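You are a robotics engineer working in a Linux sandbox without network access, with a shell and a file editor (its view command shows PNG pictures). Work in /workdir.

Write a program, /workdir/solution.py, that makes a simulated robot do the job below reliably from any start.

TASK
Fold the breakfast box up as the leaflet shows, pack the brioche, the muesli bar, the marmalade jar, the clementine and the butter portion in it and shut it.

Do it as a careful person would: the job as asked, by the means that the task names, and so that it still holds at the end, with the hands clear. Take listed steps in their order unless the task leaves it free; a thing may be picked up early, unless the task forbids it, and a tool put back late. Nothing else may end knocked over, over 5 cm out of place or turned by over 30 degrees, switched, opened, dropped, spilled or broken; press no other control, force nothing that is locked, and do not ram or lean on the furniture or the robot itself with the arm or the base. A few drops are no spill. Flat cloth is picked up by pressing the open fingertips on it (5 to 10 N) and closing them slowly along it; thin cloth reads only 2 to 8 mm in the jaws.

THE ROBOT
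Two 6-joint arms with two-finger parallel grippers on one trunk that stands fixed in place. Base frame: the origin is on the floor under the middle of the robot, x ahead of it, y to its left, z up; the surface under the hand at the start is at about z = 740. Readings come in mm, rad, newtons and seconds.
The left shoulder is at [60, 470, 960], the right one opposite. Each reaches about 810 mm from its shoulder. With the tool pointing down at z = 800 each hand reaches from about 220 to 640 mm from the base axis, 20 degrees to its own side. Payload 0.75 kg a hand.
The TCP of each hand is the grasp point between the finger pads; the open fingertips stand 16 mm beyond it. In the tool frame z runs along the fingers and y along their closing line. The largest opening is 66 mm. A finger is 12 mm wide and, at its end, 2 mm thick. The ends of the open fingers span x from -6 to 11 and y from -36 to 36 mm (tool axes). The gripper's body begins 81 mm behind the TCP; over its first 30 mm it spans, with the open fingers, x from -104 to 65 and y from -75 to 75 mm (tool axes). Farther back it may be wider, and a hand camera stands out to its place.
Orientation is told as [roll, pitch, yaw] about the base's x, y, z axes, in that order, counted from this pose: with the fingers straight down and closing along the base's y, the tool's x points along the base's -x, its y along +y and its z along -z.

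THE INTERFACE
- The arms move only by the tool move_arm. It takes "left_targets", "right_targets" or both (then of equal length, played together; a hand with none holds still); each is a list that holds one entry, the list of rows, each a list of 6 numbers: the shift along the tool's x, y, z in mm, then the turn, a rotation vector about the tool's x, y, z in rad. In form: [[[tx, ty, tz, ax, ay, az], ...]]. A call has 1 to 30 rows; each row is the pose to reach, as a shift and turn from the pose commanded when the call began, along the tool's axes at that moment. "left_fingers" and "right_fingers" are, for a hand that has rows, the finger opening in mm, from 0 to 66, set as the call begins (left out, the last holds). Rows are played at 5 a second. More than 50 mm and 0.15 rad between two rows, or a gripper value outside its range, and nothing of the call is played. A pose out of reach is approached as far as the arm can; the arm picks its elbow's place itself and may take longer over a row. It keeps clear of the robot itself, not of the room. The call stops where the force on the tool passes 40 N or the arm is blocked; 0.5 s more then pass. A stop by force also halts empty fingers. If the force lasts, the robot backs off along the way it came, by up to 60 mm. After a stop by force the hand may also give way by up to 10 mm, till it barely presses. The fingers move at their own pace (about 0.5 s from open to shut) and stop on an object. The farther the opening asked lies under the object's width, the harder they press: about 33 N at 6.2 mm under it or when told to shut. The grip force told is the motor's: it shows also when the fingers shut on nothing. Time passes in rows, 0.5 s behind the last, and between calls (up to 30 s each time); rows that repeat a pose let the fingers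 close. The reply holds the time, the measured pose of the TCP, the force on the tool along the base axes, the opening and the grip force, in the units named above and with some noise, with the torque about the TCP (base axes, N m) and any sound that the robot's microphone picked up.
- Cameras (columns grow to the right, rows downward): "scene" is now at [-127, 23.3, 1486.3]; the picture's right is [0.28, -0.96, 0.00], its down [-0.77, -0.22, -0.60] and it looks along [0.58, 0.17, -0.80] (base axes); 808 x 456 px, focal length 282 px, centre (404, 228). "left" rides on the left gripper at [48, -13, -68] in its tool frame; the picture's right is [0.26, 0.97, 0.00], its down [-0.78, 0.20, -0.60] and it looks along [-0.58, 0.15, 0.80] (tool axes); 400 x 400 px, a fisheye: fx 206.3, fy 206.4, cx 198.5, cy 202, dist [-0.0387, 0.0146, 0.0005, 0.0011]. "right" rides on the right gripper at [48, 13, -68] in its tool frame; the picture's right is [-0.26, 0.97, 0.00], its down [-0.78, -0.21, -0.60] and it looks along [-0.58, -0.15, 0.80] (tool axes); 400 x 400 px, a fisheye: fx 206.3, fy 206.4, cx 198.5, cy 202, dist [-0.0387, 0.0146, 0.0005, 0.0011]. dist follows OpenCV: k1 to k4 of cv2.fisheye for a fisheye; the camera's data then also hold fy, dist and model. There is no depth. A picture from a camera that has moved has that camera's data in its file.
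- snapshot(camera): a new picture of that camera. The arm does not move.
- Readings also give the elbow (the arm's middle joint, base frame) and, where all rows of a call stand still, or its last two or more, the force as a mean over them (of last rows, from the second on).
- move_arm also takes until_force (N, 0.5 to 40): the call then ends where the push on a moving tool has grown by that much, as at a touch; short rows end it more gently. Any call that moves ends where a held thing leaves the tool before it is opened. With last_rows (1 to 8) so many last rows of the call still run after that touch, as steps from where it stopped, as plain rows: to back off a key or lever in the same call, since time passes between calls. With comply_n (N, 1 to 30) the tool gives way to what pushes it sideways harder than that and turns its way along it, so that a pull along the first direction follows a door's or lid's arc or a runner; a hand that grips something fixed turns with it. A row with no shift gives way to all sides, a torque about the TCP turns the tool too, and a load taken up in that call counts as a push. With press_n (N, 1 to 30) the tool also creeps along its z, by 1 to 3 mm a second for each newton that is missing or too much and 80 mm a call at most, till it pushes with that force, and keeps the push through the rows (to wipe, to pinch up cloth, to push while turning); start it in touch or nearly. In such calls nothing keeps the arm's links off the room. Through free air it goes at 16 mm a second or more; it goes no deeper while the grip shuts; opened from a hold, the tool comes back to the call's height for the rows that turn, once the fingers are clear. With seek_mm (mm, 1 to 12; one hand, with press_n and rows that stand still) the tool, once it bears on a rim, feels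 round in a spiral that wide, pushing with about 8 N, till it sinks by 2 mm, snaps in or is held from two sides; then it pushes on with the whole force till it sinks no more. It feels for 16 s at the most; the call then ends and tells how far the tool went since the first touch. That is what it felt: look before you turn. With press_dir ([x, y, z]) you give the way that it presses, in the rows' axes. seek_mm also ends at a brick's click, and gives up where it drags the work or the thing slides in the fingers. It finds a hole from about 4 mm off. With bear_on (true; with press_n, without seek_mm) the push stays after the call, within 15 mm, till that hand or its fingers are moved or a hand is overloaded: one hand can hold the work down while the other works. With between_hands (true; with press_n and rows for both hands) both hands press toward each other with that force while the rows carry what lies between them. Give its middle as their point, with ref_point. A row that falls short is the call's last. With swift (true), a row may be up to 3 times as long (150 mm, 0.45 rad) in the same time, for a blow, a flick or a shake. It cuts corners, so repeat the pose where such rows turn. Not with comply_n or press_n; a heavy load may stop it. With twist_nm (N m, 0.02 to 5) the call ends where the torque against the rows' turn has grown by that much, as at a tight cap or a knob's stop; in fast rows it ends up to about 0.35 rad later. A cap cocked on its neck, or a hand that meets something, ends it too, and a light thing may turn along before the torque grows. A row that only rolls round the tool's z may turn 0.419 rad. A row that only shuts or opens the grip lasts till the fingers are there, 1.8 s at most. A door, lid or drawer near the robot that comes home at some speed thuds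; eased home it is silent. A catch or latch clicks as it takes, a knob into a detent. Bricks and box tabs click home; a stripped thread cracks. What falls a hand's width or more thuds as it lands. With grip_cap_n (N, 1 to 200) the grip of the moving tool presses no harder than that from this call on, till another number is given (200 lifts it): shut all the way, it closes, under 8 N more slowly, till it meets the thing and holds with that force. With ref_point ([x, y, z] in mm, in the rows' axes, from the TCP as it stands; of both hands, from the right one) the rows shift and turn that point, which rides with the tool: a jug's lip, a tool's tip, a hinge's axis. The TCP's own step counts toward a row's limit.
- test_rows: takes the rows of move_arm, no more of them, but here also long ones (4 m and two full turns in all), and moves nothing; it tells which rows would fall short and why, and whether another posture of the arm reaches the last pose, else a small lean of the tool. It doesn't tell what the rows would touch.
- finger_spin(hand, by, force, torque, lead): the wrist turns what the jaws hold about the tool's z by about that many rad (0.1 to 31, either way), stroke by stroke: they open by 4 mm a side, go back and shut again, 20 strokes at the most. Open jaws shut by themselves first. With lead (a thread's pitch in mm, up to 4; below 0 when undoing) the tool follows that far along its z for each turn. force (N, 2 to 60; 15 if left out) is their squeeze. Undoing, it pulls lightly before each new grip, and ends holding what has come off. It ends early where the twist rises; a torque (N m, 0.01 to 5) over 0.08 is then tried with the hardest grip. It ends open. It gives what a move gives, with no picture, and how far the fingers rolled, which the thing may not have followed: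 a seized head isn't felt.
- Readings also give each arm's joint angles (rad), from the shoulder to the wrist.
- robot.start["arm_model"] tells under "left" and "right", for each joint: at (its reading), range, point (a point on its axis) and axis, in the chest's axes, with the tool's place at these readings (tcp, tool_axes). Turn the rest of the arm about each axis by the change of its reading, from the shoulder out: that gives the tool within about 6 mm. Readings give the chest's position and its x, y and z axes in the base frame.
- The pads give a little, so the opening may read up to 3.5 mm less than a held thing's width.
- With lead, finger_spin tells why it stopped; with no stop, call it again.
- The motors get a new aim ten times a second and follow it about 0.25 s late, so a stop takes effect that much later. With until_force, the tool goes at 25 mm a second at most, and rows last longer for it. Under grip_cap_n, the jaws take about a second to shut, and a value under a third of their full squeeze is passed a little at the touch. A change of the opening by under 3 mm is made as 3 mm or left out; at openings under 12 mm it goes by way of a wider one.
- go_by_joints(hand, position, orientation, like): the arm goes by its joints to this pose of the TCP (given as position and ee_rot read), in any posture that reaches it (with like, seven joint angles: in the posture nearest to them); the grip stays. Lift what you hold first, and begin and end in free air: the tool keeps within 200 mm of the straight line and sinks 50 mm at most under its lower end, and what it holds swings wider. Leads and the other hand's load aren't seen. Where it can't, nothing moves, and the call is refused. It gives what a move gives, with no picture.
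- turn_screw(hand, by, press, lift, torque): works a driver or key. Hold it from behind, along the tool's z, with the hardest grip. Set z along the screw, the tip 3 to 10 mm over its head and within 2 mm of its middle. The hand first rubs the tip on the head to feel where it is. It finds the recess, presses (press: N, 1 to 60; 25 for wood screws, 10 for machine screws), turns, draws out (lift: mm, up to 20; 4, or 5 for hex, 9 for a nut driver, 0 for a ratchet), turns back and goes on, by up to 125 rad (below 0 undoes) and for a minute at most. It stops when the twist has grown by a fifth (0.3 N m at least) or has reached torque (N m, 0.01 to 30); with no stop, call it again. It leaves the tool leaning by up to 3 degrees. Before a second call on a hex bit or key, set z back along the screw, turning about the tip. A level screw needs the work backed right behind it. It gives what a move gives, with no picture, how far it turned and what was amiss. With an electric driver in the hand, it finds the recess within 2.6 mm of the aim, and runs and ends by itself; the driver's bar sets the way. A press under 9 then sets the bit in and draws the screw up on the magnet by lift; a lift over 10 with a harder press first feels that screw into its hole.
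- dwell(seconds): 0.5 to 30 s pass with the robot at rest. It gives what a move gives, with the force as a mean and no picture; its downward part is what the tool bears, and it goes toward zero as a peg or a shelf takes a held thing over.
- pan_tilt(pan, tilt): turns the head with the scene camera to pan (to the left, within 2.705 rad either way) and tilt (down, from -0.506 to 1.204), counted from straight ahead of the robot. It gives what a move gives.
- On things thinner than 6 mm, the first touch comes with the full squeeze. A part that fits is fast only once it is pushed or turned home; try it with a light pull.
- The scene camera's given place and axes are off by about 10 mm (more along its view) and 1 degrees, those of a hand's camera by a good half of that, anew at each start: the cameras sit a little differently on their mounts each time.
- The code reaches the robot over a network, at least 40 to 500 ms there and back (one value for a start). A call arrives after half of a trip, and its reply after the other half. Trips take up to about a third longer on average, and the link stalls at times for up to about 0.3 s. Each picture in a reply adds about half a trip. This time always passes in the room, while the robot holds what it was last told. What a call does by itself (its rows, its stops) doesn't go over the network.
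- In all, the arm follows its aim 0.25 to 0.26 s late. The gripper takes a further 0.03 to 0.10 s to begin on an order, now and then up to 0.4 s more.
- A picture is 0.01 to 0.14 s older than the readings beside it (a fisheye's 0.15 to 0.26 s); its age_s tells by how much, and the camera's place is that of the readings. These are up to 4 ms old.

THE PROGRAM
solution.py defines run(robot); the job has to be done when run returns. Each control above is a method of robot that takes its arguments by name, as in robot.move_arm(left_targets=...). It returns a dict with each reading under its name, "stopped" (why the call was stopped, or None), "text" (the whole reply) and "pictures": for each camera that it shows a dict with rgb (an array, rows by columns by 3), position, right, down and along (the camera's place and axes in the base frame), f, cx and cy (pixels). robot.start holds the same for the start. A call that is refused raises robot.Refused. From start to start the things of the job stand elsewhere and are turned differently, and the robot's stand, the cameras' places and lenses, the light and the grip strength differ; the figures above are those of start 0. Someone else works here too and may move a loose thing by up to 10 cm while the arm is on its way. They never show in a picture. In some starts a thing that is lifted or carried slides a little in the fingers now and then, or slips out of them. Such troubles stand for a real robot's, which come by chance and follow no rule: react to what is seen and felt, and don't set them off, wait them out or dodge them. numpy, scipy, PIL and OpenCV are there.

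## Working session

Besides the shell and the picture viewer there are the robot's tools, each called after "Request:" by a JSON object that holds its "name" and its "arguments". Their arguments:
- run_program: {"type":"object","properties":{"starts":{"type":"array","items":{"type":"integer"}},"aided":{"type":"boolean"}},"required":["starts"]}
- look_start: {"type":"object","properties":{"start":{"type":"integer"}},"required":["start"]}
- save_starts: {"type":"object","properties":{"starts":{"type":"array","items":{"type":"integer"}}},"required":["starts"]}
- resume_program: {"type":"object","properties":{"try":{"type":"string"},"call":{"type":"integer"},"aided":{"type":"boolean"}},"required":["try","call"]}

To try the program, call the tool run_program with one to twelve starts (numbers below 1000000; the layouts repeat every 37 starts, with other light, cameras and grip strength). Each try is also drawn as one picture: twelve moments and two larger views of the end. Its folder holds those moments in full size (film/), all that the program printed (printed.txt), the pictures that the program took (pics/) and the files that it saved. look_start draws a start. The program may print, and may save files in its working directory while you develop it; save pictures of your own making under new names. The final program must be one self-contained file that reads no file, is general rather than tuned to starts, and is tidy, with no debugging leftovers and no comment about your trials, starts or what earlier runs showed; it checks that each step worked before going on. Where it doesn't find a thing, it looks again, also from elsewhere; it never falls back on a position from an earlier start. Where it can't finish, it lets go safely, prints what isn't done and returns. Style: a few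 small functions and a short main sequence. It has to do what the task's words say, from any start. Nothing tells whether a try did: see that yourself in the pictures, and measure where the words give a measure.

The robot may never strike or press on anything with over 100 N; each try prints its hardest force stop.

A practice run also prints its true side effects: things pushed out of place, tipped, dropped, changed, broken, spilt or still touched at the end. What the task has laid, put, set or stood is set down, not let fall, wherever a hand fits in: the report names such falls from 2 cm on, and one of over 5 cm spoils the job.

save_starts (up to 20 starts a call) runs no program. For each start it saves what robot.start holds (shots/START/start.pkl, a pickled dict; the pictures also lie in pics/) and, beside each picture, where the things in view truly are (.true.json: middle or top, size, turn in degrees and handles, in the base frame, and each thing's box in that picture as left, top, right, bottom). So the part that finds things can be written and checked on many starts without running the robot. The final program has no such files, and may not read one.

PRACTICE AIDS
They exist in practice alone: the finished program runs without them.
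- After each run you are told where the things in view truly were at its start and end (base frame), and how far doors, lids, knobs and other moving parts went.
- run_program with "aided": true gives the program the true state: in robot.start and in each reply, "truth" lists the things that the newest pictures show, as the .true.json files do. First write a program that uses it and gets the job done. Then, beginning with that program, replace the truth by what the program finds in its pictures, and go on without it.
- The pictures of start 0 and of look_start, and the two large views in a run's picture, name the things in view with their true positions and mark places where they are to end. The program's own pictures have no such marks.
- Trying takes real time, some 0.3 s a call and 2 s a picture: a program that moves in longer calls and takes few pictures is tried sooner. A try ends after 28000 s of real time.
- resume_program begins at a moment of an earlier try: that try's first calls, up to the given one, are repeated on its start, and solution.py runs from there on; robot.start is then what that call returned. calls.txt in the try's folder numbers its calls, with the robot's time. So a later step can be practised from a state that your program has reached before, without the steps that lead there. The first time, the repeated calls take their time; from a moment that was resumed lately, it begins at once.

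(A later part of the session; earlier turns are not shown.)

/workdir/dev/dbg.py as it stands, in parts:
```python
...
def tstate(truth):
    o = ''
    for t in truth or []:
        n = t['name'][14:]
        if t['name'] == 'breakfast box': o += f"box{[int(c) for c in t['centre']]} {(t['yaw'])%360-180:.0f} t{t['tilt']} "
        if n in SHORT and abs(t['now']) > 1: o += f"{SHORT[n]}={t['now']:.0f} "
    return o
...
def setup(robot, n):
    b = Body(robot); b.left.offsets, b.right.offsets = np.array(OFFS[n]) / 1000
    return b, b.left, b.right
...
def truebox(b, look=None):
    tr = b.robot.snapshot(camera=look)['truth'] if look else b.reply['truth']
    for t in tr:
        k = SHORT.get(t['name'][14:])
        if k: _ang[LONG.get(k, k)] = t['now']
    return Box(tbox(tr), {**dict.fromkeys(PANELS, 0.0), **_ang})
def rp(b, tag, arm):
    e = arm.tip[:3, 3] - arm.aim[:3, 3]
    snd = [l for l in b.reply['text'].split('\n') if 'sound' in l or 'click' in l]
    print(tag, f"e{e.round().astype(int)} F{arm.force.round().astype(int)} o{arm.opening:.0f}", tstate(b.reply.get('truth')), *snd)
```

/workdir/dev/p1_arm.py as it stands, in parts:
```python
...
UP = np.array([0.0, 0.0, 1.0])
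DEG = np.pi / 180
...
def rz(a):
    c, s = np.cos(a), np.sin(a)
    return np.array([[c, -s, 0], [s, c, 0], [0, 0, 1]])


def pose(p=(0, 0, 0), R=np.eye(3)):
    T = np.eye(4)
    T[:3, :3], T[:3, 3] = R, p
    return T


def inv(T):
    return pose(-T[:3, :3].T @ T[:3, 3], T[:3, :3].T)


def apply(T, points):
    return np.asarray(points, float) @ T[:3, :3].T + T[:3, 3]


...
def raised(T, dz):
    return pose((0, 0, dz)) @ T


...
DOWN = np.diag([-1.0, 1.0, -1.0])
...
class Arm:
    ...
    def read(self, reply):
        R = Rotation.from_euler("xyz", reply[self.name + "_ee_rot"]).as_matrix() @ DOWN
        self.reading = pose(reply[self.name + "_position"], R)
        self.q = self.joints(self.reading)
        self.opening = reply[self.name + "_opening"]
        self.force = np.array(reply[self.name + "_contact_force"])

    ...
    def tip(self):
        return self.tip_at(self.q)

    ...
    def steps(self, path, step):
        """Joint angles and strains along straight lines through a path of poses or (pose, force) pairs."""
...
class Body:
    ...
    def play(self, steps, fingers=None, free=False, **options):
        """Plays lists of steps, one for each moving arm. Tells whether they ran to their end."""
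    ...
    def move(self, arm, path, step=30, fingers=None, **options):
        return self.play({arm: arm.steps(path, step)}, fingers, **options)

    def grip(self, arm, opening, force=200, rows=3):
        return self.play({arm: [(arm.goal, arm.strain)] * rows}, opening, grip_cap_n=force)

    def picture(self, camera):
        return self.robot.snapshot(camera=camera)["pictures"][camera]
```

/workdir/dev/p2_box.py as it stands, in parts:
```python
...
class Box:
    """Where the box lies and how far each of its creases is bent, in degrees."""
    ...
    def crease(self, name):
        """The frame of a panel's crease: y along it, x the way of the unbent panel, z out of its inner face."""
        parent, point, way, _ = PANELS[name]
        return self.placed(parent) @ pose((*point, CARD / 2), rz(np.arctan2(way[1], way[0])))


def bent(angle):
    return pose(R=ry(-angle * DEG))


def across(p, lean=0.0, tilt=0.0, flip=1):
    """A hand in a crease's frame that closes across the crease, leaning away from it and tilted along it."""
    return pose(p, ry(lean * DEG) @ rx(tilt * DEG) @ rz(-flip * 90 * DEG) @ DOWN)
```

```bash
cd /workdir
cat > dev/e25.py <<'EOF'
def side(b, name, s, goal):
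    R = b.right
    H = truebox(b, 'scene').crease(name); y, f = 106 * s, -s
    def at(x, z, lean): return H @ across((x, y, z), lean, 0, f)
    b.move(R, [at(28, 80, 4)], fingers=66, free=True, grip_cap_n=200); b.picture('right')
    b.move(R, [at(28.4, 12, 4)], free=True)
    T = at(28.4, 2.5, 4); b.move(R, [T, (T, -4 * UP)], step=4)
    b.grip(R, 55.5, rows=1)
    b.move(R, [(at(28.4, 1.6, 1), -8 * UP)], step=4)
    b.grip(R, 52, rows=1); b.grip(R, 45, 18, rows=1); rp(b, 'pinch', R)
    G = across((28.4, y, 0), 1, 0, f)
    if goal is not None:
        b.move(R, [raised(H @ G, 3)], step=6); H = Box(goal).crease(name)
    b.move(R, [raised(H @ G, 3)], step=10); rp(b, 'moved', R)
    b.move(R, [raised(H @ bent(a) @ G, 3) for a in range(5, 51, 5)], step=8); rp(b, 'roll', R)
    robot.dwell(seconds=2)
    b.move(R, [raised(H @ bent(50) @ across((31.4, y, 0), 1, 0, f), 2)], fingers=58)
    b.move(R, [raised(H @ bent(a) @ across((31.4, y, 0), 1, 0, f), 1) for a in range(45, -1, -5)], step=8); rp(b, 'back', R)
    b.move(R, [raised(H @ across((26, y, 0), 1, 0, f), 1)] * 4, fingers=30, grip_cap_n=10); rp(b, 'pinch', R); w = R.opening
    b.move(R, [raised(H @ bent(a) @ across((w / 2 + 2, y, 0), 1, 0, f), 3) for a in range(0, 46, 5)], step=8); rp(b, 'roll', R)
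    robot.dwell(seconds=2)
    b.move(R, [raised(H @ bent(a) @ across((w / 2 + 4, y, 0), 1, 0, f), 1) for a in range(45, -1, -5)], step=8, fingers=w + 4); rp(b, 'back', R)
    for w in (40, 32, 24, 16, 8, 0):
        b.move(R, [(at(w / 2 + 1, 1, 2), -6 * UP)] * 2, step=8, fingers=w, grip_cap_n=22); rp(b, w, R)
    b.grip(R, 0)
    for a in (90, 110, 125, 133):
        b.move(R, [H @ bent(a) @ across((5, y, 0), 90, 0, f)], step=8); rp(b, a, R)
    robot.dwell(seconds=4)
    b.move(R, [H @ bent(95) @ across((6, y, 0), 90, 0, f)], step=8)
    b.move(R, [at(0, 8, 8), at(0, 9, 8), at(10, 80, 8)], step=15, fingers=50); rp(b, 'left', R)
    b.move(R, [pose((330, -450, 960), DOWN)], free=True)
def run(robot):
    b, L, R = setup(robot, 26)
    b.move(R, [raised(R.tip, -30)], free=True)
    side(b, 'far', 1, pose((410, -270, 740), rz(-20 * DEG)))
    side(b, 'near', -1, None)
    b.picture('scene')
EOF
./mk dev/e25.py
```

```text
(no output)
```

Request:
{"name": "resume_program", "arguments": {"try": "023_start26", "call": 28, "aided": true}}

```text
start 26: the program crashed; ended at 65 s after 13 calls; force stops 0; side effects: none; picture: runs/032_start26/film.png
truly, at the start (base frame, mm): breakfast box middle [423.0, -117.0, 741.0], turned 168.0 degrees; brioche middle [413.0, 219.0, 757.0], turned -7.0 degrees; breakfast box inside top [422.0, -119.0, 743.0], turned 168.0 degrees; muesli bar middle [411.0, 337.0, 749.0], turned 127.0 degrees; marmalade jar middle [664.0, 177.0, 760.0], turned 74.0 degrees; clementine middle [554.0, 393.0, 759.0], turned 70.0 degrees; butter portion middle [271.0, 197.0, 748.0], turned 11.0 degrees; breakfast box right side middle [295.0, -90.0, 741.0], turned to 0.0 degrees (shut 90.0, open 0.0); breakfast box right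 front ear middle [320.0, 30.0, 741.0], turned to -0.0 degrees (shut 90.0, open 0.0); breakfast box right back ear middle [270.0, -210.0, 741.0], turned to 0.0 degrees (shut 90.0, open 0.0); breakfast box front wall middle [449.0, 6.0, 741.0], turned to -0.0 degrees (shut 90.0, open 0.0); breakfast box wall top middle [455.0, 38.0, 741.0], turned to -0.0 degrees (shut 90.0, open 0.0); breakfast box back wall middle [397.0, -240.0, 741.0], turned to -0.0 degrees (shut 90.0, open 0.0); breakfast box inner wall middle [462.0, 69.0, 741.0], turned to -0.0 degrees (shut 90.0, open 0.0); breakfast box right lid wing middle [254.0, -337.0, 741.0], turned to 0.0 degrees (shut 90.0, open 0.0); breakfast box left side middle [551.0, -144.0, 741.0], turned to 0.0 degrees (shut 90.0, open 0.0)
truly, at the end (base frame, mm): breakfast box middle [420.0, -247.0, 742.0], turned 173.0 degrees; brioche middle [413.0, 219.0, 757.0], turned -7.0 degrees; breakfast box inside top [420.0, -249.0, 743.0], turned 173.0 degrees; muesli bar middle [411.0, 337.0, 749.0], turned 127.0 degrees; marmalade jar middle [664.0, 177.0, 760.0], turned 74.0 degrees; clementine middle [554.0, 393.0, 759.0], turned 70.0 degrees; butter portion middle [271.0, 197.0, 748.0], turned 11.0 degrees; breakfast box left front ear middle [565.0, -142.0, 742.0], turned to 0.0 degrees (shut 90.0, open 0.0); breakfast box left side middle [550.0, -264.0, 742.0], turned to -0.0 degrees (shut 90.0, open 0.0); breakfast box front wall middle [436.0, -122.0, 742.0], turned to 0.0 degrees (shut 90.0, open 0.0); breakfast box wall top middle [440.0, -90.0, 742.0], turned to 0.0 degrees (shut 90.0, open 0.0); breakfast box inner wall middle [444.0, -59.0, 742.0], turned to 0.0 degrees (shut 90.0, open 0.0); breakfast box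 left back ear middle [534.0, -385.0, 742.0], turned to 0.0 degrees (shut 90.0, open 0.0); breakfast box back wall middle [405.0, -372.0, 742.0], turned to -0.0 degrees (shut 90.0, open 0.0); leaflet middle [795.0, -106.0, 873.0], turned -76.0 degrees; breakfast box right front ear middle [306.0, -109.0, 742.0], turned to 0.0 degrees (shut 90.0, open 0.0)
truly, parts that move: breakfast box right side turns from 90 (shut) to 0 (open) degrees: 0 at the start, 0 to 0 on the way, 0 at the end; breakfast box right front ear turns from 90 (shut) to 0 (open) degrees: -0 at the start, -0 to -0 on the way, 0 at the end; breakfast box right back ear turns from 90 (shut) to 0 (open) degrees: 0 at the start, 0 to 0 on the way, 0 at the end; breakfast box front wall turns from 90 (shut) to 0 (open) degrees: -0 at the start, -0 to -0 on the way, 0 at the end; breakfast box wall top turns from 90 (shut) to 0 (open) degrees: -0 at the start, -0 to -0 on the way, 0 at the end; breakfast box back wall turns from 90 (shut) to 0 (open) degrees: -0 at the start, -0 to -0 on the way, -0 at the end; breakfast box inner wall turns from 90 (shut) to 0 (open) degrees: -0 at the start, -0 to -0 on the way, 0 at the end; breakfast box right lid wing turns from 90 (shut) to 0 (open) degrees: 0 at the start, 0 to 0 on the way, 0 at the end
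  !! right hand out of reach, approached as far as the arm can: row 15 (row 15: joint 2 at its end (1 is at the shoulder); short by 5.0 mm and 0.017 rad)
  !! right hand out of reach, approached as far as the arm can: row 3 (row 3: joint 2 at its end (1 is at the shoulder); short by 11.0 mm and 0.0 rad)
  !! right hand out of reach, approached as far as the arm can: row 4 (row 4: joint 2 at its end (1 is at the shoulder); short by 4.0 mm and 0.0 rad)
pinch e[ 2 -1  2] F[13  6  3] o46 box[420, -246, 742] -7 t0 
moved e[1 2 0] F[14  7 -4] o45 box[420, -247, 742] -7 t0 
roll e[0 1 0] F[1 0 3] o45 box[420, -247, 742] -7 t0 
Traceback (most recent call last):
  File "solution.py", line 370, in run
    side(b, 'far', 1, pose((410, -270, 740), rz(-20 * DEG)))
    ~~~~^^^^^^^^^^^^^^^^^^^^^^^^^^^^^^^^^^^^^^^^^^^^^^^^^^^^
  File "solution.py", line 351, in side
    robot.dwell(seconds=2)
    ^^^^^
NameError: name 'robot' is not defined
```

```bash
cd /workdir && sed -i 's/    robot.dwell/    b.robot.dwell/; s/side(b, .far., 1, pose((410, -270, 740), rz(-20 \* DEG)))/side(b, "near", -1, pose((400, -290, 740), rz(-18 * DEG)))/; s/side(b, .near., -1, None)/side(b, "far", 1, None)/' dev/e25.py && tail -4 dev/e25.py && ./mk dev/e25.py
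```

```text
    b.move(R, [raised(R.tip, -30)], free=True)
    side(b, "near", -1, pose((400, -290, 740), rz(-18 * DEG)))
    side(b, "far", 1, None)
    b.picture('scene')
```

Request:
{"name": "resume_program", "arguments": {"try": "023_start26", "call": 28, "aided": true}}

```text
start 26: the program ran to its end; ended at 166 s after 69 calls; force stops 0; side effects: none; picture: runs/033_start26/film.png
truly, at the start (base frame, mm): breakfast box middle [423.0, -117.0, 741.0], turned 168.0 degrees; brioche middle [413.0, 219.0, 757.0], turned -7.0 degrees; breakfast box inside top [422.0, -119.0, 743.0], turned 168.0 degrees; muesli bar middle [411.0, 337.0, 749.0], turned 127.0 degrees; marmalade jar middle [664.0, 177.0, 760.0], turned 74.0 degrees; clementine middle [554.0, 393.0, 759.0], turned 70.0 degrees; butter portion middle [271.0, 197.0, 748.0], turned 11.0 degrees; breakfast box right side middle [295.0, -90.0, 741.0], turned to 0.0 degrees (shut 90.0, open 0.0); breakfast box right front ear middle [320.0, 30.0, 741.0], turned to -0.0 degrees (shut 90.0, open 0.0); breakfast box right back ear middle [270.0, -210.0, 741.0], turned to 0.0 degrees (shut 90.0, open 0.0); breakfast box front wall middle [449.0, 6.0, 741.0], turned to -0.0 degrees (shut 90.0, open 0.0); breakfast box wall top middle [455.0, 38.0, 741.0], turned to -0.0 degrees (shut 90.0, open 0.0); breakfast box back wall middle [397.0, -240.0, 741.0], turned to -0.0 degrees (shut 90.0, open 0.0); breakfast box inner wall middle [462.0, 69.0, 741.0], turned to -0.0 degrees (shut 90.0, open 0.0); breakfast box right lid wing middle [254.0, -337.0, 741.0], turned to 0.0 degrees (shut 90.0, open 0.0); breakfast box left side middle [551.0, -144.0, 741.0], turned to 0.0 degrees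 (shut 90.0, open 0.0)
truly, at the end (base frame, mm): breakfast box middle [386.0, -297.0, 742.0], turned 166.0 degrees; brioche middle [413.0, 219.0, 757.0], turned -7.0 degrees; breakfast box inside top [386.0, -298.0, 743.0], turned 166.0 degrees; muesli bar middle [411.0, 337.0, 749.0], turned 127.0 degrees; marmalade jar middle [664.0, 177.0, 760.0], turned 74.0 degrees; clementine middle [554.0, 393.0, 759.0], turned 70.0 degrees; butter portion middle [271.0, 197.0, 748.0], turned 11.0 degrees; breakfast box back wall middle [355.0, -418.0, 742.0], turned to -0.0 degrees (shut 90.0, open 0.0); breakfast box lid middle [326.0, -535.0, 741.0], turned to 0.0 degrees (shut 90.0, open 0.0); breakfast box right back ear middle [230.0, -383.0, 742.0], turned to 0.0 degrees (shut 90.0, open 0.0); breakfast box right lid wing middle [208.0, -509.0, 742.0], turned to 0.0 degrees (shut 90.0, open 0.0); breakfast box left back ear middle [483.0, -448.0, 742.0], turned to 0.0 degrees (shut 90.0, open 0.0); breakfast box left lid wing middle [441.0, -568.0, 742.0], turned to 0.0 degrees (shut 90.0, open 0.0); breakfast box lid flap middle [297.0, -648.0, 742.0], turned to 0.0 degrees (shut 90.0, open 0.0); breakfast box right side middle [260.0, -264.0, 742.0], turned to 0.0 degrees (shut 90.0, open 0.0); breakfast box left side middle [513.0, -329.0, 742.0], turned to -0.0 degrees (shut 90.0, open 0.0)
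truly, parts that move: breakfast box right side turns from 90 (shut) to 0 (open) degrees: 0 at the start, -0.1 to 0.1 on the way, 0 at the end; breakfast box right front ear turns from 90 (shut) to 0 (open) degrees: -0 at the start, -0 to 0.2 on the way, 0.1 at the end; breakfast box right back ear turns from 90 (shut) to 0 (open) degrees: 0 at the start, 0 to 0 on the way, 0 at the end; breakfast box front wall turns from 90 (shut) to 0 (open) degrees: -0 at the start, -0 to -0 on the way, 0 at the end; breakfast box wall top turns from 90 (shut) to 0 (open) degrees: -0 at the start, -0 to -0 on the way, 0 at the end; breakfast box back wall turns from 90 (shut) to 0 (open) degrees: -0 at the start, -0 to -0 on the way, -0 at the end; breakfast box inner wall turns from 90 (shut) to 0 (open) degrees: -0 at the start, -0 to -0 on the way, 0 at the end; breakfast box right lid wing turns from 90 (shut) to 0 (open) degrees: 0 at the start, 0 to 0 on the way, 0 at the end
pinch e[-1 -2 -1] F[-5 -6 16] o51 box[420, -247, 742] -7 t0 
moved e[ 2 -1 -2] F[ 5  6 -4] o51 box[407, -288, 742] -17 t0 
  !! stopped in row 3 (right hand): the held thing left the tool; the commanded pose is now the measured one
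roll e[0 0 0] F[1 0 0] o45 box[405, -288, 742] -16 t0 
back e[-1  1  1] F[ 4  6 -5] o58 box[405, -288, 742] -16 t0 
pinch e[0 1 1] F[-2 -3  2] o30 box[405, -288, 742] -16 t0 
roll e[0 1 0] F[-5 -4  3] o30 box[405, -288, 742] -16 t0 
back e[-1  1  1] F[ 4  5 -2] o34 box[405, -288, 742] -16 t0 
40 e[2 0 1] F[ 3  3 13] o40 box[404, -288, 742] -16 t0 
32 e[-4  2  1] F[-5 -4  9] o33 box[405, -288, 742] -16 t0 
24 e[-9  4  1] F[-6 -1 10] o24 box[407, -289, 742] -17 t0 
16 e[-9  5  1] F[-6 -3 10] o17 box[411, -291, 742] -18 t0 
8 e[-9  6  1] F[-8 -4 12] o9 box[416, -294, 742] -18 t0 
0 e[-8  5  1] F[-6 -2 10] o0 box[422, -298, 742] -19 t0 
90 e[1 1 0] F[-1 -1 -4] o0 box[423, -299, 742] -19 t0 
110 e[0 1 0] F[-5 -4  2] o0 box[423, -299, 742] -19 t0 
125 e[0 1 0] F[-7 -4  3] o0 box[423, -299, 742] -19 t0 
133 e[0 1 0] F[-6 -4  2] o0 box[423, -299, 742] -19 t0 
left e[0 1 0] F[ 1  0 -4] o50 box[423, -299, 742] -19 t0 
pinch e[ 0 -2  2] F[-4 -2  1] o45 box[419, -298, 741] -19 t0 
moved e[2 0 6] F[-3 -2 -2] o45 box[419, -298, 742] -19 t0 
roll e[0 0 2] F[1 0 2] o45 box[419, -298, 742] -19 t0 
back e[1 0 2] F[-11  -4   3] o58 box[420, -298, 742] -19 t0 
pinch e[ 2 -1  2] F[ 5  2 -4] o36 box[415, -297, 742] -18 t0 
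roll e[0 0 0] F[0 1 2] o30 box[409, -297, 742] -17 t0 
back e[2 1 2] F[-8 -4  2] o40 box[410, -296, 742] -17 t0 
40 e[3 0 2] F[-5 -2  8] o40 box[410, -296, 742] -17 t0 
32 e[ 2 -2  2] F[12  6  3] o33 box[407, -297, 742] -17 t0 
24 e[ 3 -4  2] F[11  5  1] o25 box[402, -297, 742] -16 t0 
16 e[ 4 -6  2] F[13  5  1] o18 box[396, -297, 742] -16 t0 
8 e[ 6 -7  2] F[11  2  2] o10 box[392, -297, 742] -15 t0 
0 e[ 5 -6  2] F[12  4  2] o0 box[387, -297, 742] -14 t0 
90 e[ 1  0 -1] F[12  6 -3] o0 box[386, -297, 742] -14 t0 
110 e[0 0 0] F[ 8  5 -5] o0 box[386, -297, 742] -14 t0 
125 e[ 1 -1  1] F[ 5  4 -3] o0 box[386, -297, 742] -14 t0 
133 e[ 1 -2  1] F[1 2 2] o0 box[386, -297, 742] -14 t0 
left e[ 0  0 -2] F[ 3  2 -5] o50 box[386, -297, 742] -14 t0
```

```bash
cd /workdir && python - <<'EOF'
s=open('dev/e25.py').read()
a=s.index("    b.move(R, [at(28, 80, 4)]"); e=s.index("    b.move(R, [raised(H @ bent(a) @ G, 3) for a in range(5, 51")
s=s[:a]+'''    b.move(R, [at(28, 80, 2.2)], fingers=66, free=True, grip_cap_n=200); b.picture('right')
    b.move(R, [at(28.4, 12, 2.2)], free=True)
    T = at(28.4, 1.5, 2.2); b.move(R, [T, (T, -3 * UP)], step=4)
    b.grip(R, 55.5, rows=1)
    def seat():
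        b.move(R, [(at(28.4, 0.5, 2.2), -12 * UP)], step=4); rp(b, 'press', R)
        b.grip(R, 52, rows=1); b.move(R, [(at(28.4, 0, 1.2), -12 * UP)], step=4); b.grip(R, 45, 18, rows=1); rp(b, 'pinch', R); print(apply(inv(H) @ R.tip, [(0, -27 * f, 0), (0, 27 * f, 0)])[:, 2])
        if R.opening < 49: raise Trouble
    seat()
    G = across((28.4, y, 0), 1.2, 0, f)
    if goal is not None:
        b.move(R, [raised(H @ G, 1)], step=6); H = Box(goal).crease(name)
        b.move(R, [raised(H @ G, 1)], step=10); rp(b, 'moved', R)
        b.grip(R, 55.5, rows=1); seat()
    b.move(R, [raised(H @ G, 1)], step=6)
'''+s[e:]
s=s.replace("rp(b, 'roll', R)\n    b.robot.dwell(seconds=2)\n    b.move(R, [raised(H @ bent(50)","rp(b, 'roll', R)\n    if R.opening < 49: raise Trouble\n    b.robot.dwell(seconds=2)\n    b.move(R, [raised(H @ bent(50)")
open('dev/e25.py','w').write(s)
EOF
./mk dev/e25.py
```

```text
(no output)
```

Request:
{"name": "resume_program", "arguments": {"try": "023_start26", "call": 28, "aided": true}}

```text
start 26: the program crashed; ended at 78 s after 18 calls; force stops 0; side effects: bb box right side is still touched; bb box right front ear is still touched; picture: runs/034_start26/film.png
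truly, at the start (base frame, mm): breakfast box middle [423.0, -117.0, 741.0], turned 168.0 degrees; brioche middle [413.0, 219.0, 757.0], turned -7.0 degrees; breakfast box inside top [422.0, -119.0, 743.0], turned 168.0 degrees; muesli bar middle [411.0, 337.0, 749.0], turned 127.0 degrees; marmalade jar middle [664.0, 177.0, 760.0], turned 74.0 degrees; clementine middle [554.0, 393.0, 759.0], turned 70.0 degrees; butter portion middle [271.0, 197.0, 748.0], turned 11.0 degrees; breakfast box right side middle [295.0, -90.0, 741.0], turned to 0.0 degrees (shut 90.0, open 0.0); breakfast box right front ear middle [320.0, 30.0, 741.0], turned to -0.0 degrees (shut 90.0, open 0.0); breakfast box right back ear middle [270.0, -210.0, 741.0], turned to 0.0 degrees (shut 90.0, open 0.0); breakfast box front wall middle [449.0, 6.0, 741.0], turned to -0.0 degrees (shut 90.0, open 0.0); breakfast box wall top middle [455.0, 38.0, 741.0], turned to -0.0 degrees (shut 90.0, open 0.0); breakfast box back wall middle [397.0, -240.0, 741.0], turned to -0.0 degrees (shut 90.0, open 0.0); breakfast box inner wall middle [462.0, 69.0, 741.0], turned to -0.0 degrees (shut 90.0, open 0.0); breakfast box right lid wing middle [254.0, -337.0, 741.0], turned to 0.0 degrees (shut 90.0, open 0.0); breakfast box left side middle [551.0, -144.0, 741.0], turned to 0.0 degrees (shut 90.0, open 0.0)
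truly, at the end (base frame, mm): breakfast box middle [429.0, -260.0, 742.0], turned 171.0 degrees; brioche middle [413.0, 219.0, 757.0], turned -7.0 degrees; breakfast box inside top [429.0, -262.0, 743.0], turned 171.0 degrees; muesli bar middle [411.0, 337.0, 749.0], turned 127.0 degrees; marmalade jar middle [664.0, 177.0, 760.0], turned 74.0 degrees; clementine middle [554.0, 393.0, 759.0], turned 70.0 degrees; butter portion middle [271.0, 197.0, 748.0], turned 11.0 degrees; breakfast box right front ear middle [319.0, -119.0, 742.0], turned to 0.0 degrees (shut 90.0, open 0.0); breakfast box right side middle [300.0, -241.0, 741.0], turned to -0.0 degrees (shut 90.0, open 0.0); breakfast box front wall middle [448.0, -136.0, 742.0], turned to 0.0 degrees (shut 90.0, open 0.0); breakfast box wall top middle [453.0, -104.0, 742.0], turned to 0.0 degrees (shut 90.0, open 0.0); breakfast box inner wall middle [458.0, -72.0, 742.0], turned to -0.0 degrees (shut 90.0, open 0.0); breakfast box right back ear middle [282.0, -362.0, 742.0], turned to 0.0 degrees (shut 90.0, open 0.0); breakfast box back wall middle [411.0, -385.0, 742.0], turned to -0.0 degrees (shut 90.0, open 0.0); breakfast box left front ear middle [577.0, -159.0, 742.0], turned to 0.0 degrees (shut 90.0, open 0.0); breakfast box left side middle [559.0, -280.0, 742.0], turned to 0.0 degrees (shut 90.0, open 0.0)
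truly, parts that move: breakfast box right side turns from 90 (shut) to 0 (open) degrees: 0 at the start, 0 to 1.2 on the way, -0 at the end; breakfast box right front ear turns from 90 (shut) to 0 (open) degrees: -0 at the start, -0.1 to 0.1 on the way, 0 at the end; breakfast box right back ear turns from 90 (shut) to 0 (open) degrees: 0 at the start, 0 to 0 on the way, 0 at the end; breakfast box front wall turns from 90 (shut) to 0 (open) degrees: -0 at the start, -0 to -0 on the way, 0 at the end; breakfast box wall top turns from 90 (shut) to 0 (open) degrees: -0 at the start, -0 to -0 on the way, 0 at the end; breakfast box back wall turns from 90 (shut) to 0 (open) degrees: -0 at the start, -0 to -0 on the way, -0 at the end; breakfast box inner wall turns from 90 (shut) to 0 (open) degrees: -0 at the start, -0 to -0 on the way, -0 at the end; breakfast box right lid wing turns from 90 (shut) to 0 (open) degrees: 0 at the start, 0 to 0 on the way, 0 at the end
press e[ 2 -2  0] F[-1 -2 21] o59 box[419, -247, 742] -7 t0 
pinch e[ 3 -2  1] F[-5 -8 22] o59 box[419, -247, 742] -7 t0 near=1 
[ 1.2 -0.2]
moved e[0 3 0] F[ 2  6 -1] o45 box[429, -260, 742] -9 t0 
press e[0 2 0] F[ 2  6 17] o55 box[430, -260, 742] -9 t0 
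pinch e[3 1 1] F[ 0  0 20] o48 box[429, -260, 742] -9 t0 
[1.8 0.1]
Traceback (most recent call last):
  File "solution.py", line 376, in run
    side(b, "near", -1, pose((400, -290, 740), rz(-18 * DEG)))
    ~~~~^^^^^^^^^^^^^^^^^^^^^^^^^^^^^^^^^^^^^^^^^^^^^^^^^^^^^^
  File "solution.py", line 353, in side
    b.grip(R, 55.5, rows=1); seat()
                             ~~~~^^
  File "solution.py", line 347, in seat
    if R.opening < 49: raise Trouble
                       ^^^^^^^^^^^^^
<run_path>.Trouble
```

```bash
cd /workdir && python - <<'EOF'
s=open('dev/e25.py').read()
s=s.replace("at(28, 80, 2.2)","at(28, 80, 4)").replace("at(28.4, 12, 2.2)","at(28.4, 12, 4)").replace("T = at(28.4, 1.5, 2.2); b.move(R, [T, (T, -3 * UP)]","T = at(28.4, 2, 4); b.move(R, [T, (T, -4 * UP)]")
s=s.replace("(at(28.4, 0.5, 2.2), -12 * UP)","(at(28.4, 0.5, 1.3), -11 * UP)").replace(" b.move(R, [(at(28.4, 0, 1.2), -12 * UP)], step=4);","")
open('dev/e25.py','w').write(s)
EOF
./mk dev/e25.py
```

```text
(no output)
```

Request:
{"name": "resume_program", "arguments": {"try": "023_start26", "call": 28, "aided": true}}

```text
start 26: the program crashed; ended at 126 s after 51 calls; force stops 0; side effects: bb box front is still touched; bb box left front ear is still touched; picture: runs/035_start26/film.png
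truly, at the start (base frame, mm): breakfast box middle [423.0, -117.0, 741.0], turned 168.0 degrees; brioche middle [413.0, 219.0, 757.0], turned -7.0 degrees; breakfast box inside top [422.0, -119.0, 743.0], turned 168.0 degrees; muesli bar middle [411.0, 337.0, 749.0], turned 127.0 degrees; marmalade jar middle [664.0, 177.0, 760.0], turned 74.0 degrees; clementine middle [554.0, 393.0, 759.0], turned 70.0 degrees; butter portion middle [271.0, 197.0, 748.0], turned 11.0 degrees; breakfast box right side middle [295.0, -90.0, 741.0], turned to 0.0 degrees (shut 90.0, open 0.0); breakfast box right front ear middle [320.0, 30.0, 741.0], turned to -0.0 degrees (shut 90.0, open 0.0); breakfast box right back ear middle [270.0, -210.0, 741.0], turned to 0.0 degrees (shut 90.0, open 0.0); breakfast box front wall middle [449.0, 6.0, 741.0], turned to -0.0 degrees (shut 90.0, open 0.0); breakfast box wall top middle [455.0, 38.0, 741.0], turned to -0.0 degrees (shut 90.0, open 0.0); breakfast box back wall middle [397.0, -240.0, 741.0], turned to -0.0 degrees (shut 90.0, open 0.0); breakfast box inner wall middle [462.0, 69.0, 741.0], turned to -0.0 degrees (shut 90.0, open 0.0); breakfast box right lid wing middle [254.0, -337.0, 741.0], turned to 0.0 degrees (shut 90.0, open 0.0); breakfast box left side middle [551.0, -144.0, 741.0], turned to 0.0 degrees (shut 90.0, open 0.0)
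truly, at the end (base frame, mm): breakfast box middle [440.0, -329.0, 741.0], turned 152.0 degrees; brioche middle [413.0, 219.0, 757.0], turned -7.0 degrees; breakfast box inside top [439.0, -330.0, 743.0], turned 152.0 degrees; muesli bar middle [411.0, 337.0, 749.0], turned 127.0 degrees; marmalade jar middle [664.0, 177.0, 760.0], turned 74.0 degrees; clementine middle [554.0, 393.0, 759.0], turned 70.0 degrees; butter portion middle [271.0, 197.0, 748.0], turned 11.0 degrees; breakfast box left front ear middle [613.0, -283.0, 742.0], turned to 0.0 degrees (shut 90.0, open 0.0); breakfast box left side middle [555.0, -391.0, 742.0], turned to 0.0 degrees (shut 90.0, open 0.0); breakfast box front wall middle [500.0, -218.0, 742.0], turned to 0.3 degrees (shut 90.0, open 0.0); breakfast box wall top middle [515.0, -190.0, 742.0], turned to 0.6 degrees (shut 90.0, open 0.0); breakfast box inner wall middle [530.0, -161.0, 743.0], turned to 0.3 degrees (shut 90.0, open 0.0); breakfast box left back ear middle [497.0, -499.0, 742.0], turned to 0.5 degrees (shut 90.0, open 0.0); breakfast box right front ear middle [385.0, -160.0, 752.0], turned to -1.1 degrees (shut 90.0, open 0.0); leaflet middle [795.0, -106.0, 873.0], turned -76.0 degrees; breakfast box back wall middle [381.0, -439.0, 742.0], turned to -0.0 degrees (shut 90.0, open 0.0)
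truly, parts that move: breakfast box right side turns from 90 (shut) to 0 (open) degrees: 0 at the start, -0.3 to 62.4 on the way, 22.5 at the end; breakfast box right front ear turns from 90 (shut) to 0 (open) degrees: -0 at the start, -3.6 to 3 on the way, -1.1 at the end; breakfast box right back ear turns from 90 (shut) to 0 (open) degrees: 0 at the start, 0 to 0 on the way, 0 at the end; breakfast box front wall turns from 90 (shut) to 0 (open) degrees: -0 at the start, -1.2 to 0.3 on the way, 0.3 at the end; breakfast box wall top turns from 90 (shut) to 0 (open) degrees: -0 at the start, -0 to 0.6 on the way, 0.6 at the end; breakfast box back wall turns from 90 (shut) to 0 (open) degrees: -0 at the start, -1.6 to 0.3 on the way, -0 at the end; breakfast box inner wall turns from 90 (shut) to 0 (open) degrees: -0 at the start, -0 to 0.3 on the way, 0.3 at the end; breakfast box right lid wing turns from 90 (shut) to 0 (open) degrees: 0 at the start, 0 to 0 on the way, 0 at the end
press e[-1 -1  0] F[-7 -8 21] o55 box[420, -247, 742] -7 t0 
pinch e[-1 -2 -2] F[-3 -5 19] o52 box[419, -247, 742] -7 t0 
[-0.9 -2. ]
moved e[ 1 -1 -2] F[ 4  5 -5] o52 box[403, -289, 742] -18 t0 
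press e[ 2 -2 -2] F[ 1  1 21] o55 box[405, -291, 742] -18 t0 
pinch e[ 0 -1 -2] F[-2  1 19] o52 box[402, -289, 742] -17 t0 
[-0.4 -1.8]
roll e[ 1  0 -2] F[-6 -3  3] o52 box[405, -289, 742] -17 t0 nearFE=-1 near=48 
back e[ 3 -2 -1] F[ 3  4 -1] o57 box[404, -290, 741] -17 t0 nearFE=-1 near=18 
pinch e[ 2 -1 -1] F[-1 -1  2] o48 box[404, -289, 742] -18 t0 nearFE=-2 near=18 
roll e[ 2 -1 -1] F[-5 -4  3] o48 box[404, -290, 742] -18 t0 nearFE=-4 near=62 
back e[ 3 -1  1] F[2 2 2] o53 box[399, -290, 769] -18 t16 near=15 back=-2 
40 e[-5  3  1] F[-7 -2 19] o40 box[400, -293, 769] -19 t15 near=15 back=-2 
32 e[-10   5   1] F[-13  -6  22] o34 box[400, -293, 769] -20 t15 near=15 back=-2 
24 e[-14   8   1] F[-14  -8  24] o26 box[403, -294, 769] -20 t15 near=15 back=-2 
16 e[-16  10   1] F[-15  -7  22] o18 box[408, -294, 769] -20 t15 near=15 back=-2 
8 e[-12  11   1] F[-10  -3  16] o10 box[418, -296, 768] -21 t15 near=15 back=-2 
0 e[-15  12   1] F[-12  -3  17] o0 box[422, -298, 768] -21 t15 near=14 back=-2 
90 e[ 2  0 -1] F[ 0  0 -2] o0 box[431, -317, 764] -25 t12 near=14 back=-1 
110 e[ 1  2 -2] F[-5 -3  4] o0 box[430, -317, 766] -25 t13 near=14 back=-1 
125 e[0 2 0] F[-6 -4  4] o0 box[430, -317, 765] -25 t13 near=14 back=-1 
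133 e[0 2 0] F[-6 -3  5] o0 box[430, -317, 765] -25 t13 near=13 back=-1 
left e[ 3 -1 -3] F[ 1  1 -4] o50 box[439, -329, 742] -28 t0 nearFE=-1 near=22 
press e[ 3 -1  2] F[13  3  8] o55 box[439, -329, 742] -28 t0 nearFE=-1 
pinch e[ 2 -1  3] F[2 1 8] o51 box[439, -329, 742] -28 t0 nearFE=-1 
[3.5 2.5]
  !! stopped in row 3 (right hand): the held thing left the tool; the commanded pose is now the measured one
roll e[0 0 0] F[-6 -3  1] o43 box[440, -329, 741] -28 t0 nearFE=-1 
Traceback (most recent call last):
  File "solution.py", line 377, in run
    side(b, "far", 1, None)
    ~~~~^^^^^^^^^^^^^^^^^^^
  File "solution.py", line 356, in side
    if R.opening < 49: raise Trouble
                       ^^^^^^^^^^^^^
<run_path>.Trouble
```

```bash
cd /workdir && cat > dev/e25.py <<'EOF'
def side(b, name, s, goal):
    R = b.right
    H = truebox(b, 'scene').crease(name); y, f = 106 * s, -s
    def at(x, z, lean, a=0): return H @ bent(a) @ across((x, y, z), lean, 0, f)
    b.move(R, [at(28, 80, 4)], fingers=66, free=True, grip_cap_n=200); b.picture('right')
    b.move(R, [at(28.4, 12, 4)], free=True)
    T = at(28.4, 2, 4); b.move(R, [T, (T, -4 * UP)], step=4)
    b.grip(R, 55.5, rows=1)
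    def seat():
        b.move(R, [(at(28.4, 0.5, 1.3), -11 * UP)], step=4)
        b.grip(R, 52, rows=1); b.grip(R, 48, rows=1); rp(b, 'pinch', R); print(apply(inv(H) @ R.tip, [(0, -27 * f, 0), (0, 27 * f, 0)])[:, 2])
        if R.opening < 50: raise Trouble
    seat()
    if goal is not None:
        b.move(R, [at(28.4, 1, 1.3)], step=6); H = Box(goal).crease(name)
        b.move(R, [at(28.4, 1, 1.3)], step=10); rp(b, 'moved', R)
        b.grip(R, 55.5, rows=1); seat()
    b.move(R, [(raised(at(28.4, 0, 1.3, a), a / 20), -np.interp(a, (10, 30), (10, 0)) * UP) for a in range(2, 59, 4)], step=8); rp(b, 'roll', R)
    for k in range(4):
        b.robot.dwell(seconds=3)
        b.move(R, [at(30, 5, 0, 30), at(30, 6, 4)], step=12, fingers=66, grip_cap_n=14); rp(b, 'back', R)
        for w in (50, 42, 34, 26, 18, 10, 0):
            b.move(R, [at(w / 2 - 1, 3, 3)] * 2, step=8, fingers=w); rp(b, w, R)
            if R.opening > w + 4: break
        w = R.opening
        b.move(R, [raised(at(w / 2 - 1, 0, 0, a), 4) for a in range(0, 45, 4)], step=8, fingers=max(0, w - 3)); rp(b, 'roll', R)
        if w < 8: break
    b.robot.dwell(seconds=4)
    b.move(R, [at(0, 5, 0, 5)], step=8)
    b.move(R, [at(0, 8, 8), at(0, 9, 8), at(10, 80, 8)], step=15, fingers=50); rp(b, 'left', R)
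    b.move(R, [pose((330, -450, 960), DOWN)], free=True)
def run(robot):
    b, L, R = setup(robot, 26)
    b.move(R, [raised(R.tip, -30)], free=True)
    side(b, "near", -1, pose((400, -290, 740), rz(-18 * DEG)))
    side(b, "far", 1, None)
    b.picture('scene')
EOF
./mk dev/e25.py
```

```text
(no output)
```

Request:
{"name": "resume_program", "arguments": {"try": "023_start26", "call": 28, "aided": true}}

```text
start 26: the program crashed; ended at 121 s after 40 calls; force stops 0; side effects: none; picture: runs/036_start26/film.png
truly, at the start (base frame, mm): breakfast box middle [423.0, -117.0, 741.0], turned 168.0 degrees; brioche middle [413.0, 219.0, 757.0], turned -7.0 degrees; breakfast box inside top [422.0, -119.0, 743.0], turned 168.0 degrees; muesli bar middle [411.0, 337.0, 749.0], turned 127.0 degrees; marmalade jar middle [664.0, 177.0, 760.0], turned 74.0 degrees; clementine middle [554.0, 393.0, 759.0], turned 70.0 degrees; butter portion middle [271.0, 197.0, 748.0], turned 11.0 degrees; breakfast box right side middle [295.0, -90.0, 741.0], turned to 0.0 degrees (shut 90.0, open 0.0); breakfast box right front ear middle [320.0, 30.0, 741.0], turned to -0.0 degrees (shut 90.0, open 0.0); breakfast box right back ear middle [270.0, -210.0, 741.0], turned to 0.0 degrees (shut 90.0, open 0.0); breakfast box front wall middle [449.0, 6.0, 741.0], turned to -0.0 degrees (shut 90.0, open 0.0); breakfast box wall top middle [455.0, 38.0, 741.0], turned to -0.0 degrees (shut 90.0, open 0.0); breakfast box back wall middle [397.0, -240.0, 741.0], turned to -0.0 degrees (shut 90.0, open 0.0); breakfast box inner wall middle [462.0, 69.0, 741.0], turned to -0.0 degrees (shut 90.0, open 0.0); breakfast box right lid wing middle [254.0, -337.0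, 741.0], turned to 0.0 degrees (shut 90.0, open 0.0); breakfast box left side middle [551.0, -144.0, 741.0], turned to 0.0 degrees (shut 90.0, open 0.0)
truly, at the end (base frame, mm): breakfast box middle [454.0, -273.0, 742.0], turned 168.0 degrees; brioche middle [413.0, 219.0, 757.0], turned -7.0 degrees; breakfast box inside top [453.0, -274.0, 743.0], turned 168.0 degrees; muesli bar middle [411.0, 337.0, 749.0], turned 127.0 degrees; marmalade jar middle [664.0, 177.0, 760.0], turned 74.0 degrees; clementine middle [554.0, 393.0, 759.0], turned 70.0 degrees; butter portion middle [271.0, 197.0, 748.0], turned 11.0 degrees; breakfast box left front ear middle [606.0, -179.0, 742.0], turned to 0.0 degrees (shut 90.0, open 0.0); breakfast box left side middle [582.0, -299.0, 742.0], turned to 0.0 degrees (shut 90.0, open 0.0); breakfast box front wall middle [479.0, -150.0, 742.0], turned to 0.0 degrees (shut 90.0, open 0.0); breakfast box wall top middle [486.0, -118.0, 742.0], turned to 0.0 degrees (shut 90.0, open 0.0); breakfast box inner wall middle [492.0, -87.0, 742.0], turned to 0.0 degrees (shut 90.0, open 0.0); leaflet middle [795.0, -106.0, 873.0], turned -76.0 degrees; breakfast box right front ear middle [351.0, -126.0, 742.0], turned to 0.0 degrees (shut 90.0, open 0.0); breakfast box back wall middle [428.0, -396.0, 742.0], turned to -0.0 degrees (shut 90.0, open 0.0); breakfast box right side middle [326.0, -246.0, 742.0], turned to -0.0 degrees (shut 90.0, open 0.0)
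truly, parts that move: breakfast box right side turns from 90 (shut) to 0 (open) degrees: 0 at the start, 0 to 0.5 on the way, -0 at the end; breakfast box right front ear turns from 90 (shut) to 0 (open) degrees: -0 at the start, -0 to 0.2 on the way, 0 at the end; breakfast box right back ear turns from 90 (shut) to 0 (open) degrees: 0 at the start, 0 to 0 on the way, 0 at the end; breakfast box front wall turns from 90 (shut) to 0 (open) degrees: -0 at the start, -0 to -0 on the way, 0 at the end; breakfast box wall top turns from 90 (shut) to 0 (open) degrees: -0 at the start, -0 to -0 on the way, 0 at the end; breakfast box back wall turns from 90 (shut) to 0 (open) degrees: -0 at the start, -0 to -0 on the way, -0 at the end; breakfast box inner wall turns from 90 (shut) to 0 (open) degrees: -0 at the start, -0 to -0 on the way, 0 at the end; breakfast box right lid wing turns from 90 (shut) to 0 (open) degrees: 0 at the start, 0 to 0 on the way, 0 at the end
pinch e[ 0 -1  0] F[-5 -6 21] o53 box[420, -247, 742] -7 t0 
[ 1.  -0.2]
moved e[1 0 0] F[ 2  7 -2] o48 box[430, -260, 742] -8 t0 
pinch e[3 0 0] F[ 0  2 21] o51 box[430, -260, 742] -8 t0 
[ 1.6 -0.3]
roll e[ 1 -1 -2] F[-5 -3  3] o48 box[430, -260, 742] -8 t0 
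back e[ 1 -2 -3] F[ 4  6 -5] o66 box[431, -260, 742] -8 t0 
50 e[ 1 -1  0] F[-5 -5  5] o50 box[432, -260, 742] -8 t0 
42 e[-1  1 -1] F[-4 -4  4] o41 box[434, -261, 742] -9 t0 
34 e[-3  1 -1] F[-4 -4  5] o35 box[437, -262, 742] -9 t0 
26 e[-2  1 -1] F[-5 -3  4] o26 box[440, -265, 742] -10 t0 
18 e[ 1  2 -1] F[-1  0  3] o18 box[444, -266, 742] -10 t0 
10 e[-1  2 -1] F[-5 -3  5] o10 box[446, -268, 742] -11 t0 
0 e[ 1  0 -1] F[-4 -4  2] o0 box[449, -270, 742] -11 t0 
roll e[2 0 0] F[-6 -3  5] o0 box[449, -270, 742] -11 t0 
left e[ 2  0 -4] F[ 0  1 -5] o50 box[454, -273, 742] -12 t0 
  !! right hand out of reach, approached as far as the arm can: row 2 (row 2: joint 2 at its end (1 is at the shoulder); short by 22.0 mm and 0.0 rad)
  !! right hand out of reach, approached as far as the arm can: row 9 (row 9: joint 2 at its end (1 is at the shoulder); short by 5.0 mm and 0.0 rad)
  !! right hand out of reach, approached as far as the arm can: row 2 (row 2: joint 2 at its end (1 is at the shoulder); short by 5.0 mm and 0.0 rad)
pinch e[4 1 6] F[ 9  4 -1] o48 box[454, -273, 742] -12 t0 
[20.1 17.7]
Traceback (most recent call last):
  File "solution.py", line 371, in run
    side(b, "far", 1, None)
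    ~~~~^^^^^^^^^^^^^^^^^^^
  File "solution.py", line 348, in side
    seat()
    ~~~~^^
  File "solution.py", line 347, in seat
    if R.opening < 50: raise Trouble
                       ^^^^^^^^^^^^^
<run_path>.Trouble
```

```bash
cd /workdir
cat > dev/e26.py <<'EOF'
def run(robot):
    b, L, R = setup(robot, 26)
    b.play({R: R.steps([raised(R.tip, -30)], 30), L: L.steps([raised(L.tip, -30)], 30)}, free=True)
    name, s = 'near', -1
    box = truebox(b, 'scene'); H = box.crease(name); y, f = 106 * s, -s
    F = box.crease('front'); T = F @ across((75, 60, 3), 40, 0, -1)
    b.move(L, [raised(T, 120), raised(T, 15)], fingers=0, free=True); b.move(L, [T, (T, -12 * UP)], step=5); rp(b, 'hold', L)
    b.move(R, [H @ across((28, y, 80), 4, 0, f)], fingers=66, free=True); b.picture('right')
    for k, (lean, tilt, yaw) in enumerate(((1.3, 0, 0), (1.3, 10, 0), (1.3, -10, 0), (1.3, 20, 0), (1.3, 0, 3), (1.3, 10, 3), (1.3, 10, -3), (0.5, 10, 0), (2, 10, 0))):
        H = truebox(b).crease(name)
        def at(z, lean, yw=0): return H @ pose((28.4, y, z), rz((yaw + yw) * DEG)) @ across((0, 0, 0), lean, tilt, f)
        def st(): return '%.1f/%.0f %s' % (R.opening, b.reply['right_finger_force'], apply(inv(H) @ R.tip, [(0, -27 * f, 0), (0, 27 * f, 0)])[:, 2])
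        b.move(R, [at(12, 4)], free=True, fingers=66, grip_cap_n=200)
        b.move(R, [at(2, 4), (at(2, 4), -4 * UP)], step=4)
        b.grip(R, 55.5, rows=1); o = [st()]
        b.move(R, [(at(0.5, lean), -10 * UP)], step=4); o += [st()]
        b.grip(R, 51.5, rows=1); o += [st()]
        b.move(R, [(at(0.5, lean, w), -10 * UP) for w in (2, -2, 0)], step=4); o += [st()]
        b.grip(R, 48, rows=1); o += [st()]
        b.grip(R, 55, rows=1); b.move(R, [at(25, 4)], step=6)
        print(lean, tilt, yaw, *o, tstate(b.reply['truth']), sep=' | ')
EOF
./mk dev/e26.py
```

```text
(no output)
```

Request:
{"name": "resume_program", "arguments": {"try": "023_start26", "call": 28, "aided": true}}

```text
start 26: the program ran to its end; ended at 176 s after 87 calls; force stops 0; side effects: bb box front is still touched; bb box right front ear is still touched; picture: runs/037_start26/film.png
truly, at the start (base frame, mm): breakfast box middle [423.0, -117.0, 741.0], turned 168.0 degrees; brioche middle [413.0, 219.0, 757.0], turned -7.0 degrees; breakfast box inside top [422.0, -119.0, 743.0], turned 168.0 degrees; muesli bar middle [411.0, 337.0, 749.0], turned 127.0 degrees; marmalade jar middle [664.0, 177.0, 760.0], turned 74.0 degrees; clementine middle [554.0, 393.0, 759.0], turned 70.0 degrees; butter portion middle [271.0, 197.0, 748.0], turned 11.0 degrees; breakfast box right side middle [295.0, -90.0, 741.0], turned to 0.0 degrees (shut 90.0, open 0.0); breakfast box right front ear middle [320.0, 30.0, 741.0], turned to -0.0 degrees (shut 90.0, open 0.0); breakfast box right back ear middle [270.0, -210.0, 741.0], turned to 0.0 degrees (shut 90.0, open 0.0); breakfast box front wall middle [449.0, 6.0, 741.0], turned to -0.0 degrees (shut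 90.0, open 0.0); breakfast box wall top middle [455.0, 38.0, 741.0], turned to -0.0 degrees (shut 90.0, open 0.0); breakfast box back wall middle [397.0, -240.0, 741.0], turned to -0.0 degrees (shut 90.0, open 0.0); breakfast box inner wall middle [462.0, 69.0, 741.0], turned to -0.0 degrees (shut 90.0, open 0.0); breakfast box right lid wing middle [254.0, -337.0, 741.0], turned to 0.0 degrees (shut 90.0, open 0.0); breakfast box left side middle [551.0, -144.0, 741.0], turned to 0.0 degrees (shut 90.0, open 0.0)
truly, at the end (base frame, mm): breakfast box middle [437.0, -286.0, 759.0], turned 170.0 degrees; brioche middle [413.0, 219.0, 757.0], turned -7.0 degrees; breakfast box inside top [437.0, -288.0, 760.0], turned 170.0 degrees; muesli bar middle [411.0, 337.0, 749.0], turned 127.0 degrees; marmalade jar middle [664.0, 177.0, 760.0], turned 74.0 degrees; clementine middle [554.0, 393.0, 759.0], turned 70.0 degrees; butter portion middle [271.0, 197.0, 748.0], turned 11.0 degrees; breakfast box right front ear middle [330.0, -143.0, 769.0], turned to 0.0 degrees (shut 90.0, open 0.0); breakfast box right side middle [309.0, -264.0, 763.0], turned to -0.3 degrees (shut 90.0, open 0.0); breakfast box front wall middle [459.0, -162.0, 764.0], turned to -0.4 degrees (shut 90.0, open 0.0); breakfast box wall top middle [464.0, -131.0, 765.0], turned to 0.1 degrees (shut 90.0, open 0.0); breakfast box inner wall middle [470.0, -99.0, 766.0], turned to 0.0 degrees (shut 90.0, open 0.0); breakfast box right back ear middle [288.0, -385.0, 759.0], turned to 1.2 degrees (shut 90.0, open 0.0); breakfast box left front ear middle [587.0, -188.0, 759.0], turned to 0.0 degrees (shut 90.0, open 0.0); breakfast box back wall middle [416.0, -410.0, 753.0], turned to 0.3 degrees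 (shut 90.0, open 0.0); breakfast box left side middle [566.0, -308.0, 754.0], turned to -0.0 degrees (shut 90.0, open 0.0)
truly, parts that move: breakfast box right side turns from 90 (shut) to 0 (open) degrees: 0 at the start, -0.4 to 0.1 on the way, -0.3 at the end; breakfast box right front ear turns from 90 (shut) to 0 (open) degrees: -0 at the start, -1.1 to 0.9 on the way, 0 at the end; breakfast box right back ear turns from 90 (shut) to 0 (open) degrees: 0 at the start, 0 to 1.3 on the way, 1.2 at the end; breakfast box front wall turns from 90 (shut) to 0 (open) degrees: -0 at the start, -0.6 to 0.1 on the way, -0.4 at the end; breakfast box wall top turns from 90 (shut) to 0 (open) degrees: -0 at the start, -0.1 to 0.1 on the way, 0.1 at the end; breakfast box back wall turns from 90 (shut) to 0 (open) degrees: -0 at the start, -0 to 1.5 on the way, 0.3 at the end; breakfast box inner wall turns from 90 (shut) to 0 (open) degrees: -0 at the start, -0.1 to -0 on the way, 0 at the end; breakfast box right lid wing turns from 90 (shut) to 0 (open) degrees: 0 at the start, 0 to 0 on the way, 0 at the end
  !! left hand out of reach, approached as far as the arm can: row 28 (row 28: joint 6 at its end (1 is at the shoulder); short by 10.0 mm and 0.052 rad)
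  !! left hand out of reach, approached as far as the arm can: row 5 (row 5: joint 6 at its end (1 is at the shoulder); short by 5.0 mm and 0.017 rad)
hold e[0 0 0] F[-6  6  1] o0 box[420, -247, 742] -7 t0 
1.3 | 0 | 0 | 56.5/1 [ 1.6 -2. ] | 55.1/0 [ 1.4 -0. ] | 50.8/0 [1.4 0.2] | 50.8/0 [1.2 0. ] | 50.0/5 [ 1.2 -0. ] | box[420, -248, 742] -7 t0 
1.3 | 10 | 0 | 55.8/0 [ 2.9 -0.8] | 55.8/0 [ 0.4 -1. ] | 52.9/3 [-0.  -0.9] | 52.2/5 [ 0.2 -0.9] | 51.5/20 [ 0.3 -0.8] | box[423, -253, 757] -7 t3 
1.3 | -10 | 0 | 56.5/2 [ 2.4 -0.8] | 54.7/0 [2.  1.2] | 51.1/0 [2.1 1.2] | 51.1/0 [2.1 1.4] | 48.2/0 [2.3 1.4] | box[428, -257, 742] -8 t0 nearBE=1 
1.3 | 20 | 0 | 55.8/0 [3.9 0.2] | 55.8/1 [ 1.3 -0. ] | 53.3/3 [ 0.9 -0. ] | 52.2/4 [1.4 0.1] | 51.5/20 [ 1.3 -0. ] | box[430, -265, 756] -7 t3 nearBE=1 
1.3 | 0 | 3 | 56.9/2 [ 1.9 -1.4] | 55.1/0 [1.6 0.5] | 50.4/0 [1.4 0.4] | 50.0/0 [1.7 0.9] | 47.2/0 [1.5 0.6] | box[436, -272, 742] -7 t0 nearBE=1 
1.3 | 10 | 3 | 56.5/2 [ 3.  -0.4] | 54.7/0 [2.3 1.1] | 51.5/0 [2.3 1.2] | 51.1/0 [2.3 0.8] | 50.0/5 [2.1 0.5] | box[437, -273, 742] -7 t0 nearBE=1 
1.3 | 10 | -3 | 56.5/1 [ 3.  -0.5] | 56.2/0 [ 0.5 -0.6] | 52.9/5 [ 0.4 -0.7] | 52.2/3 [ 0.4 -0.7] | 51.5/21 [ 0.4 -0.7] | box[434, -280, 757] -9 t3 nearBE=1 
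  !! stopped in row 1 (right hand): the held thing left the tool; the commanded pose is now the measured one
0.5 | 10 | 0 | 56.9/2 [ 2.8 -0.3] | 54.7/0 [-0.  -0.5] | 51.5/22 [-0.3 -0.5] | 51.5/22 [-0.3 -0.6] | 51.5/21 [-0.3 -0.6] | box[435, -285, 758] -10 t5 nearFE=-1 nearBE=1 
2 | 10 | 0 | 56.9/2 [ 2.8 -0.3] | 56.9/2 [ 0.8 -0.5] | 52.9/2 [ 0.4 -0.4] | 52.9/2 [ 0.6 -0.5] | 51.5/21 [ 1.  -0.5] | box[437, -286, 759] -10 t3 nearBE=1
```

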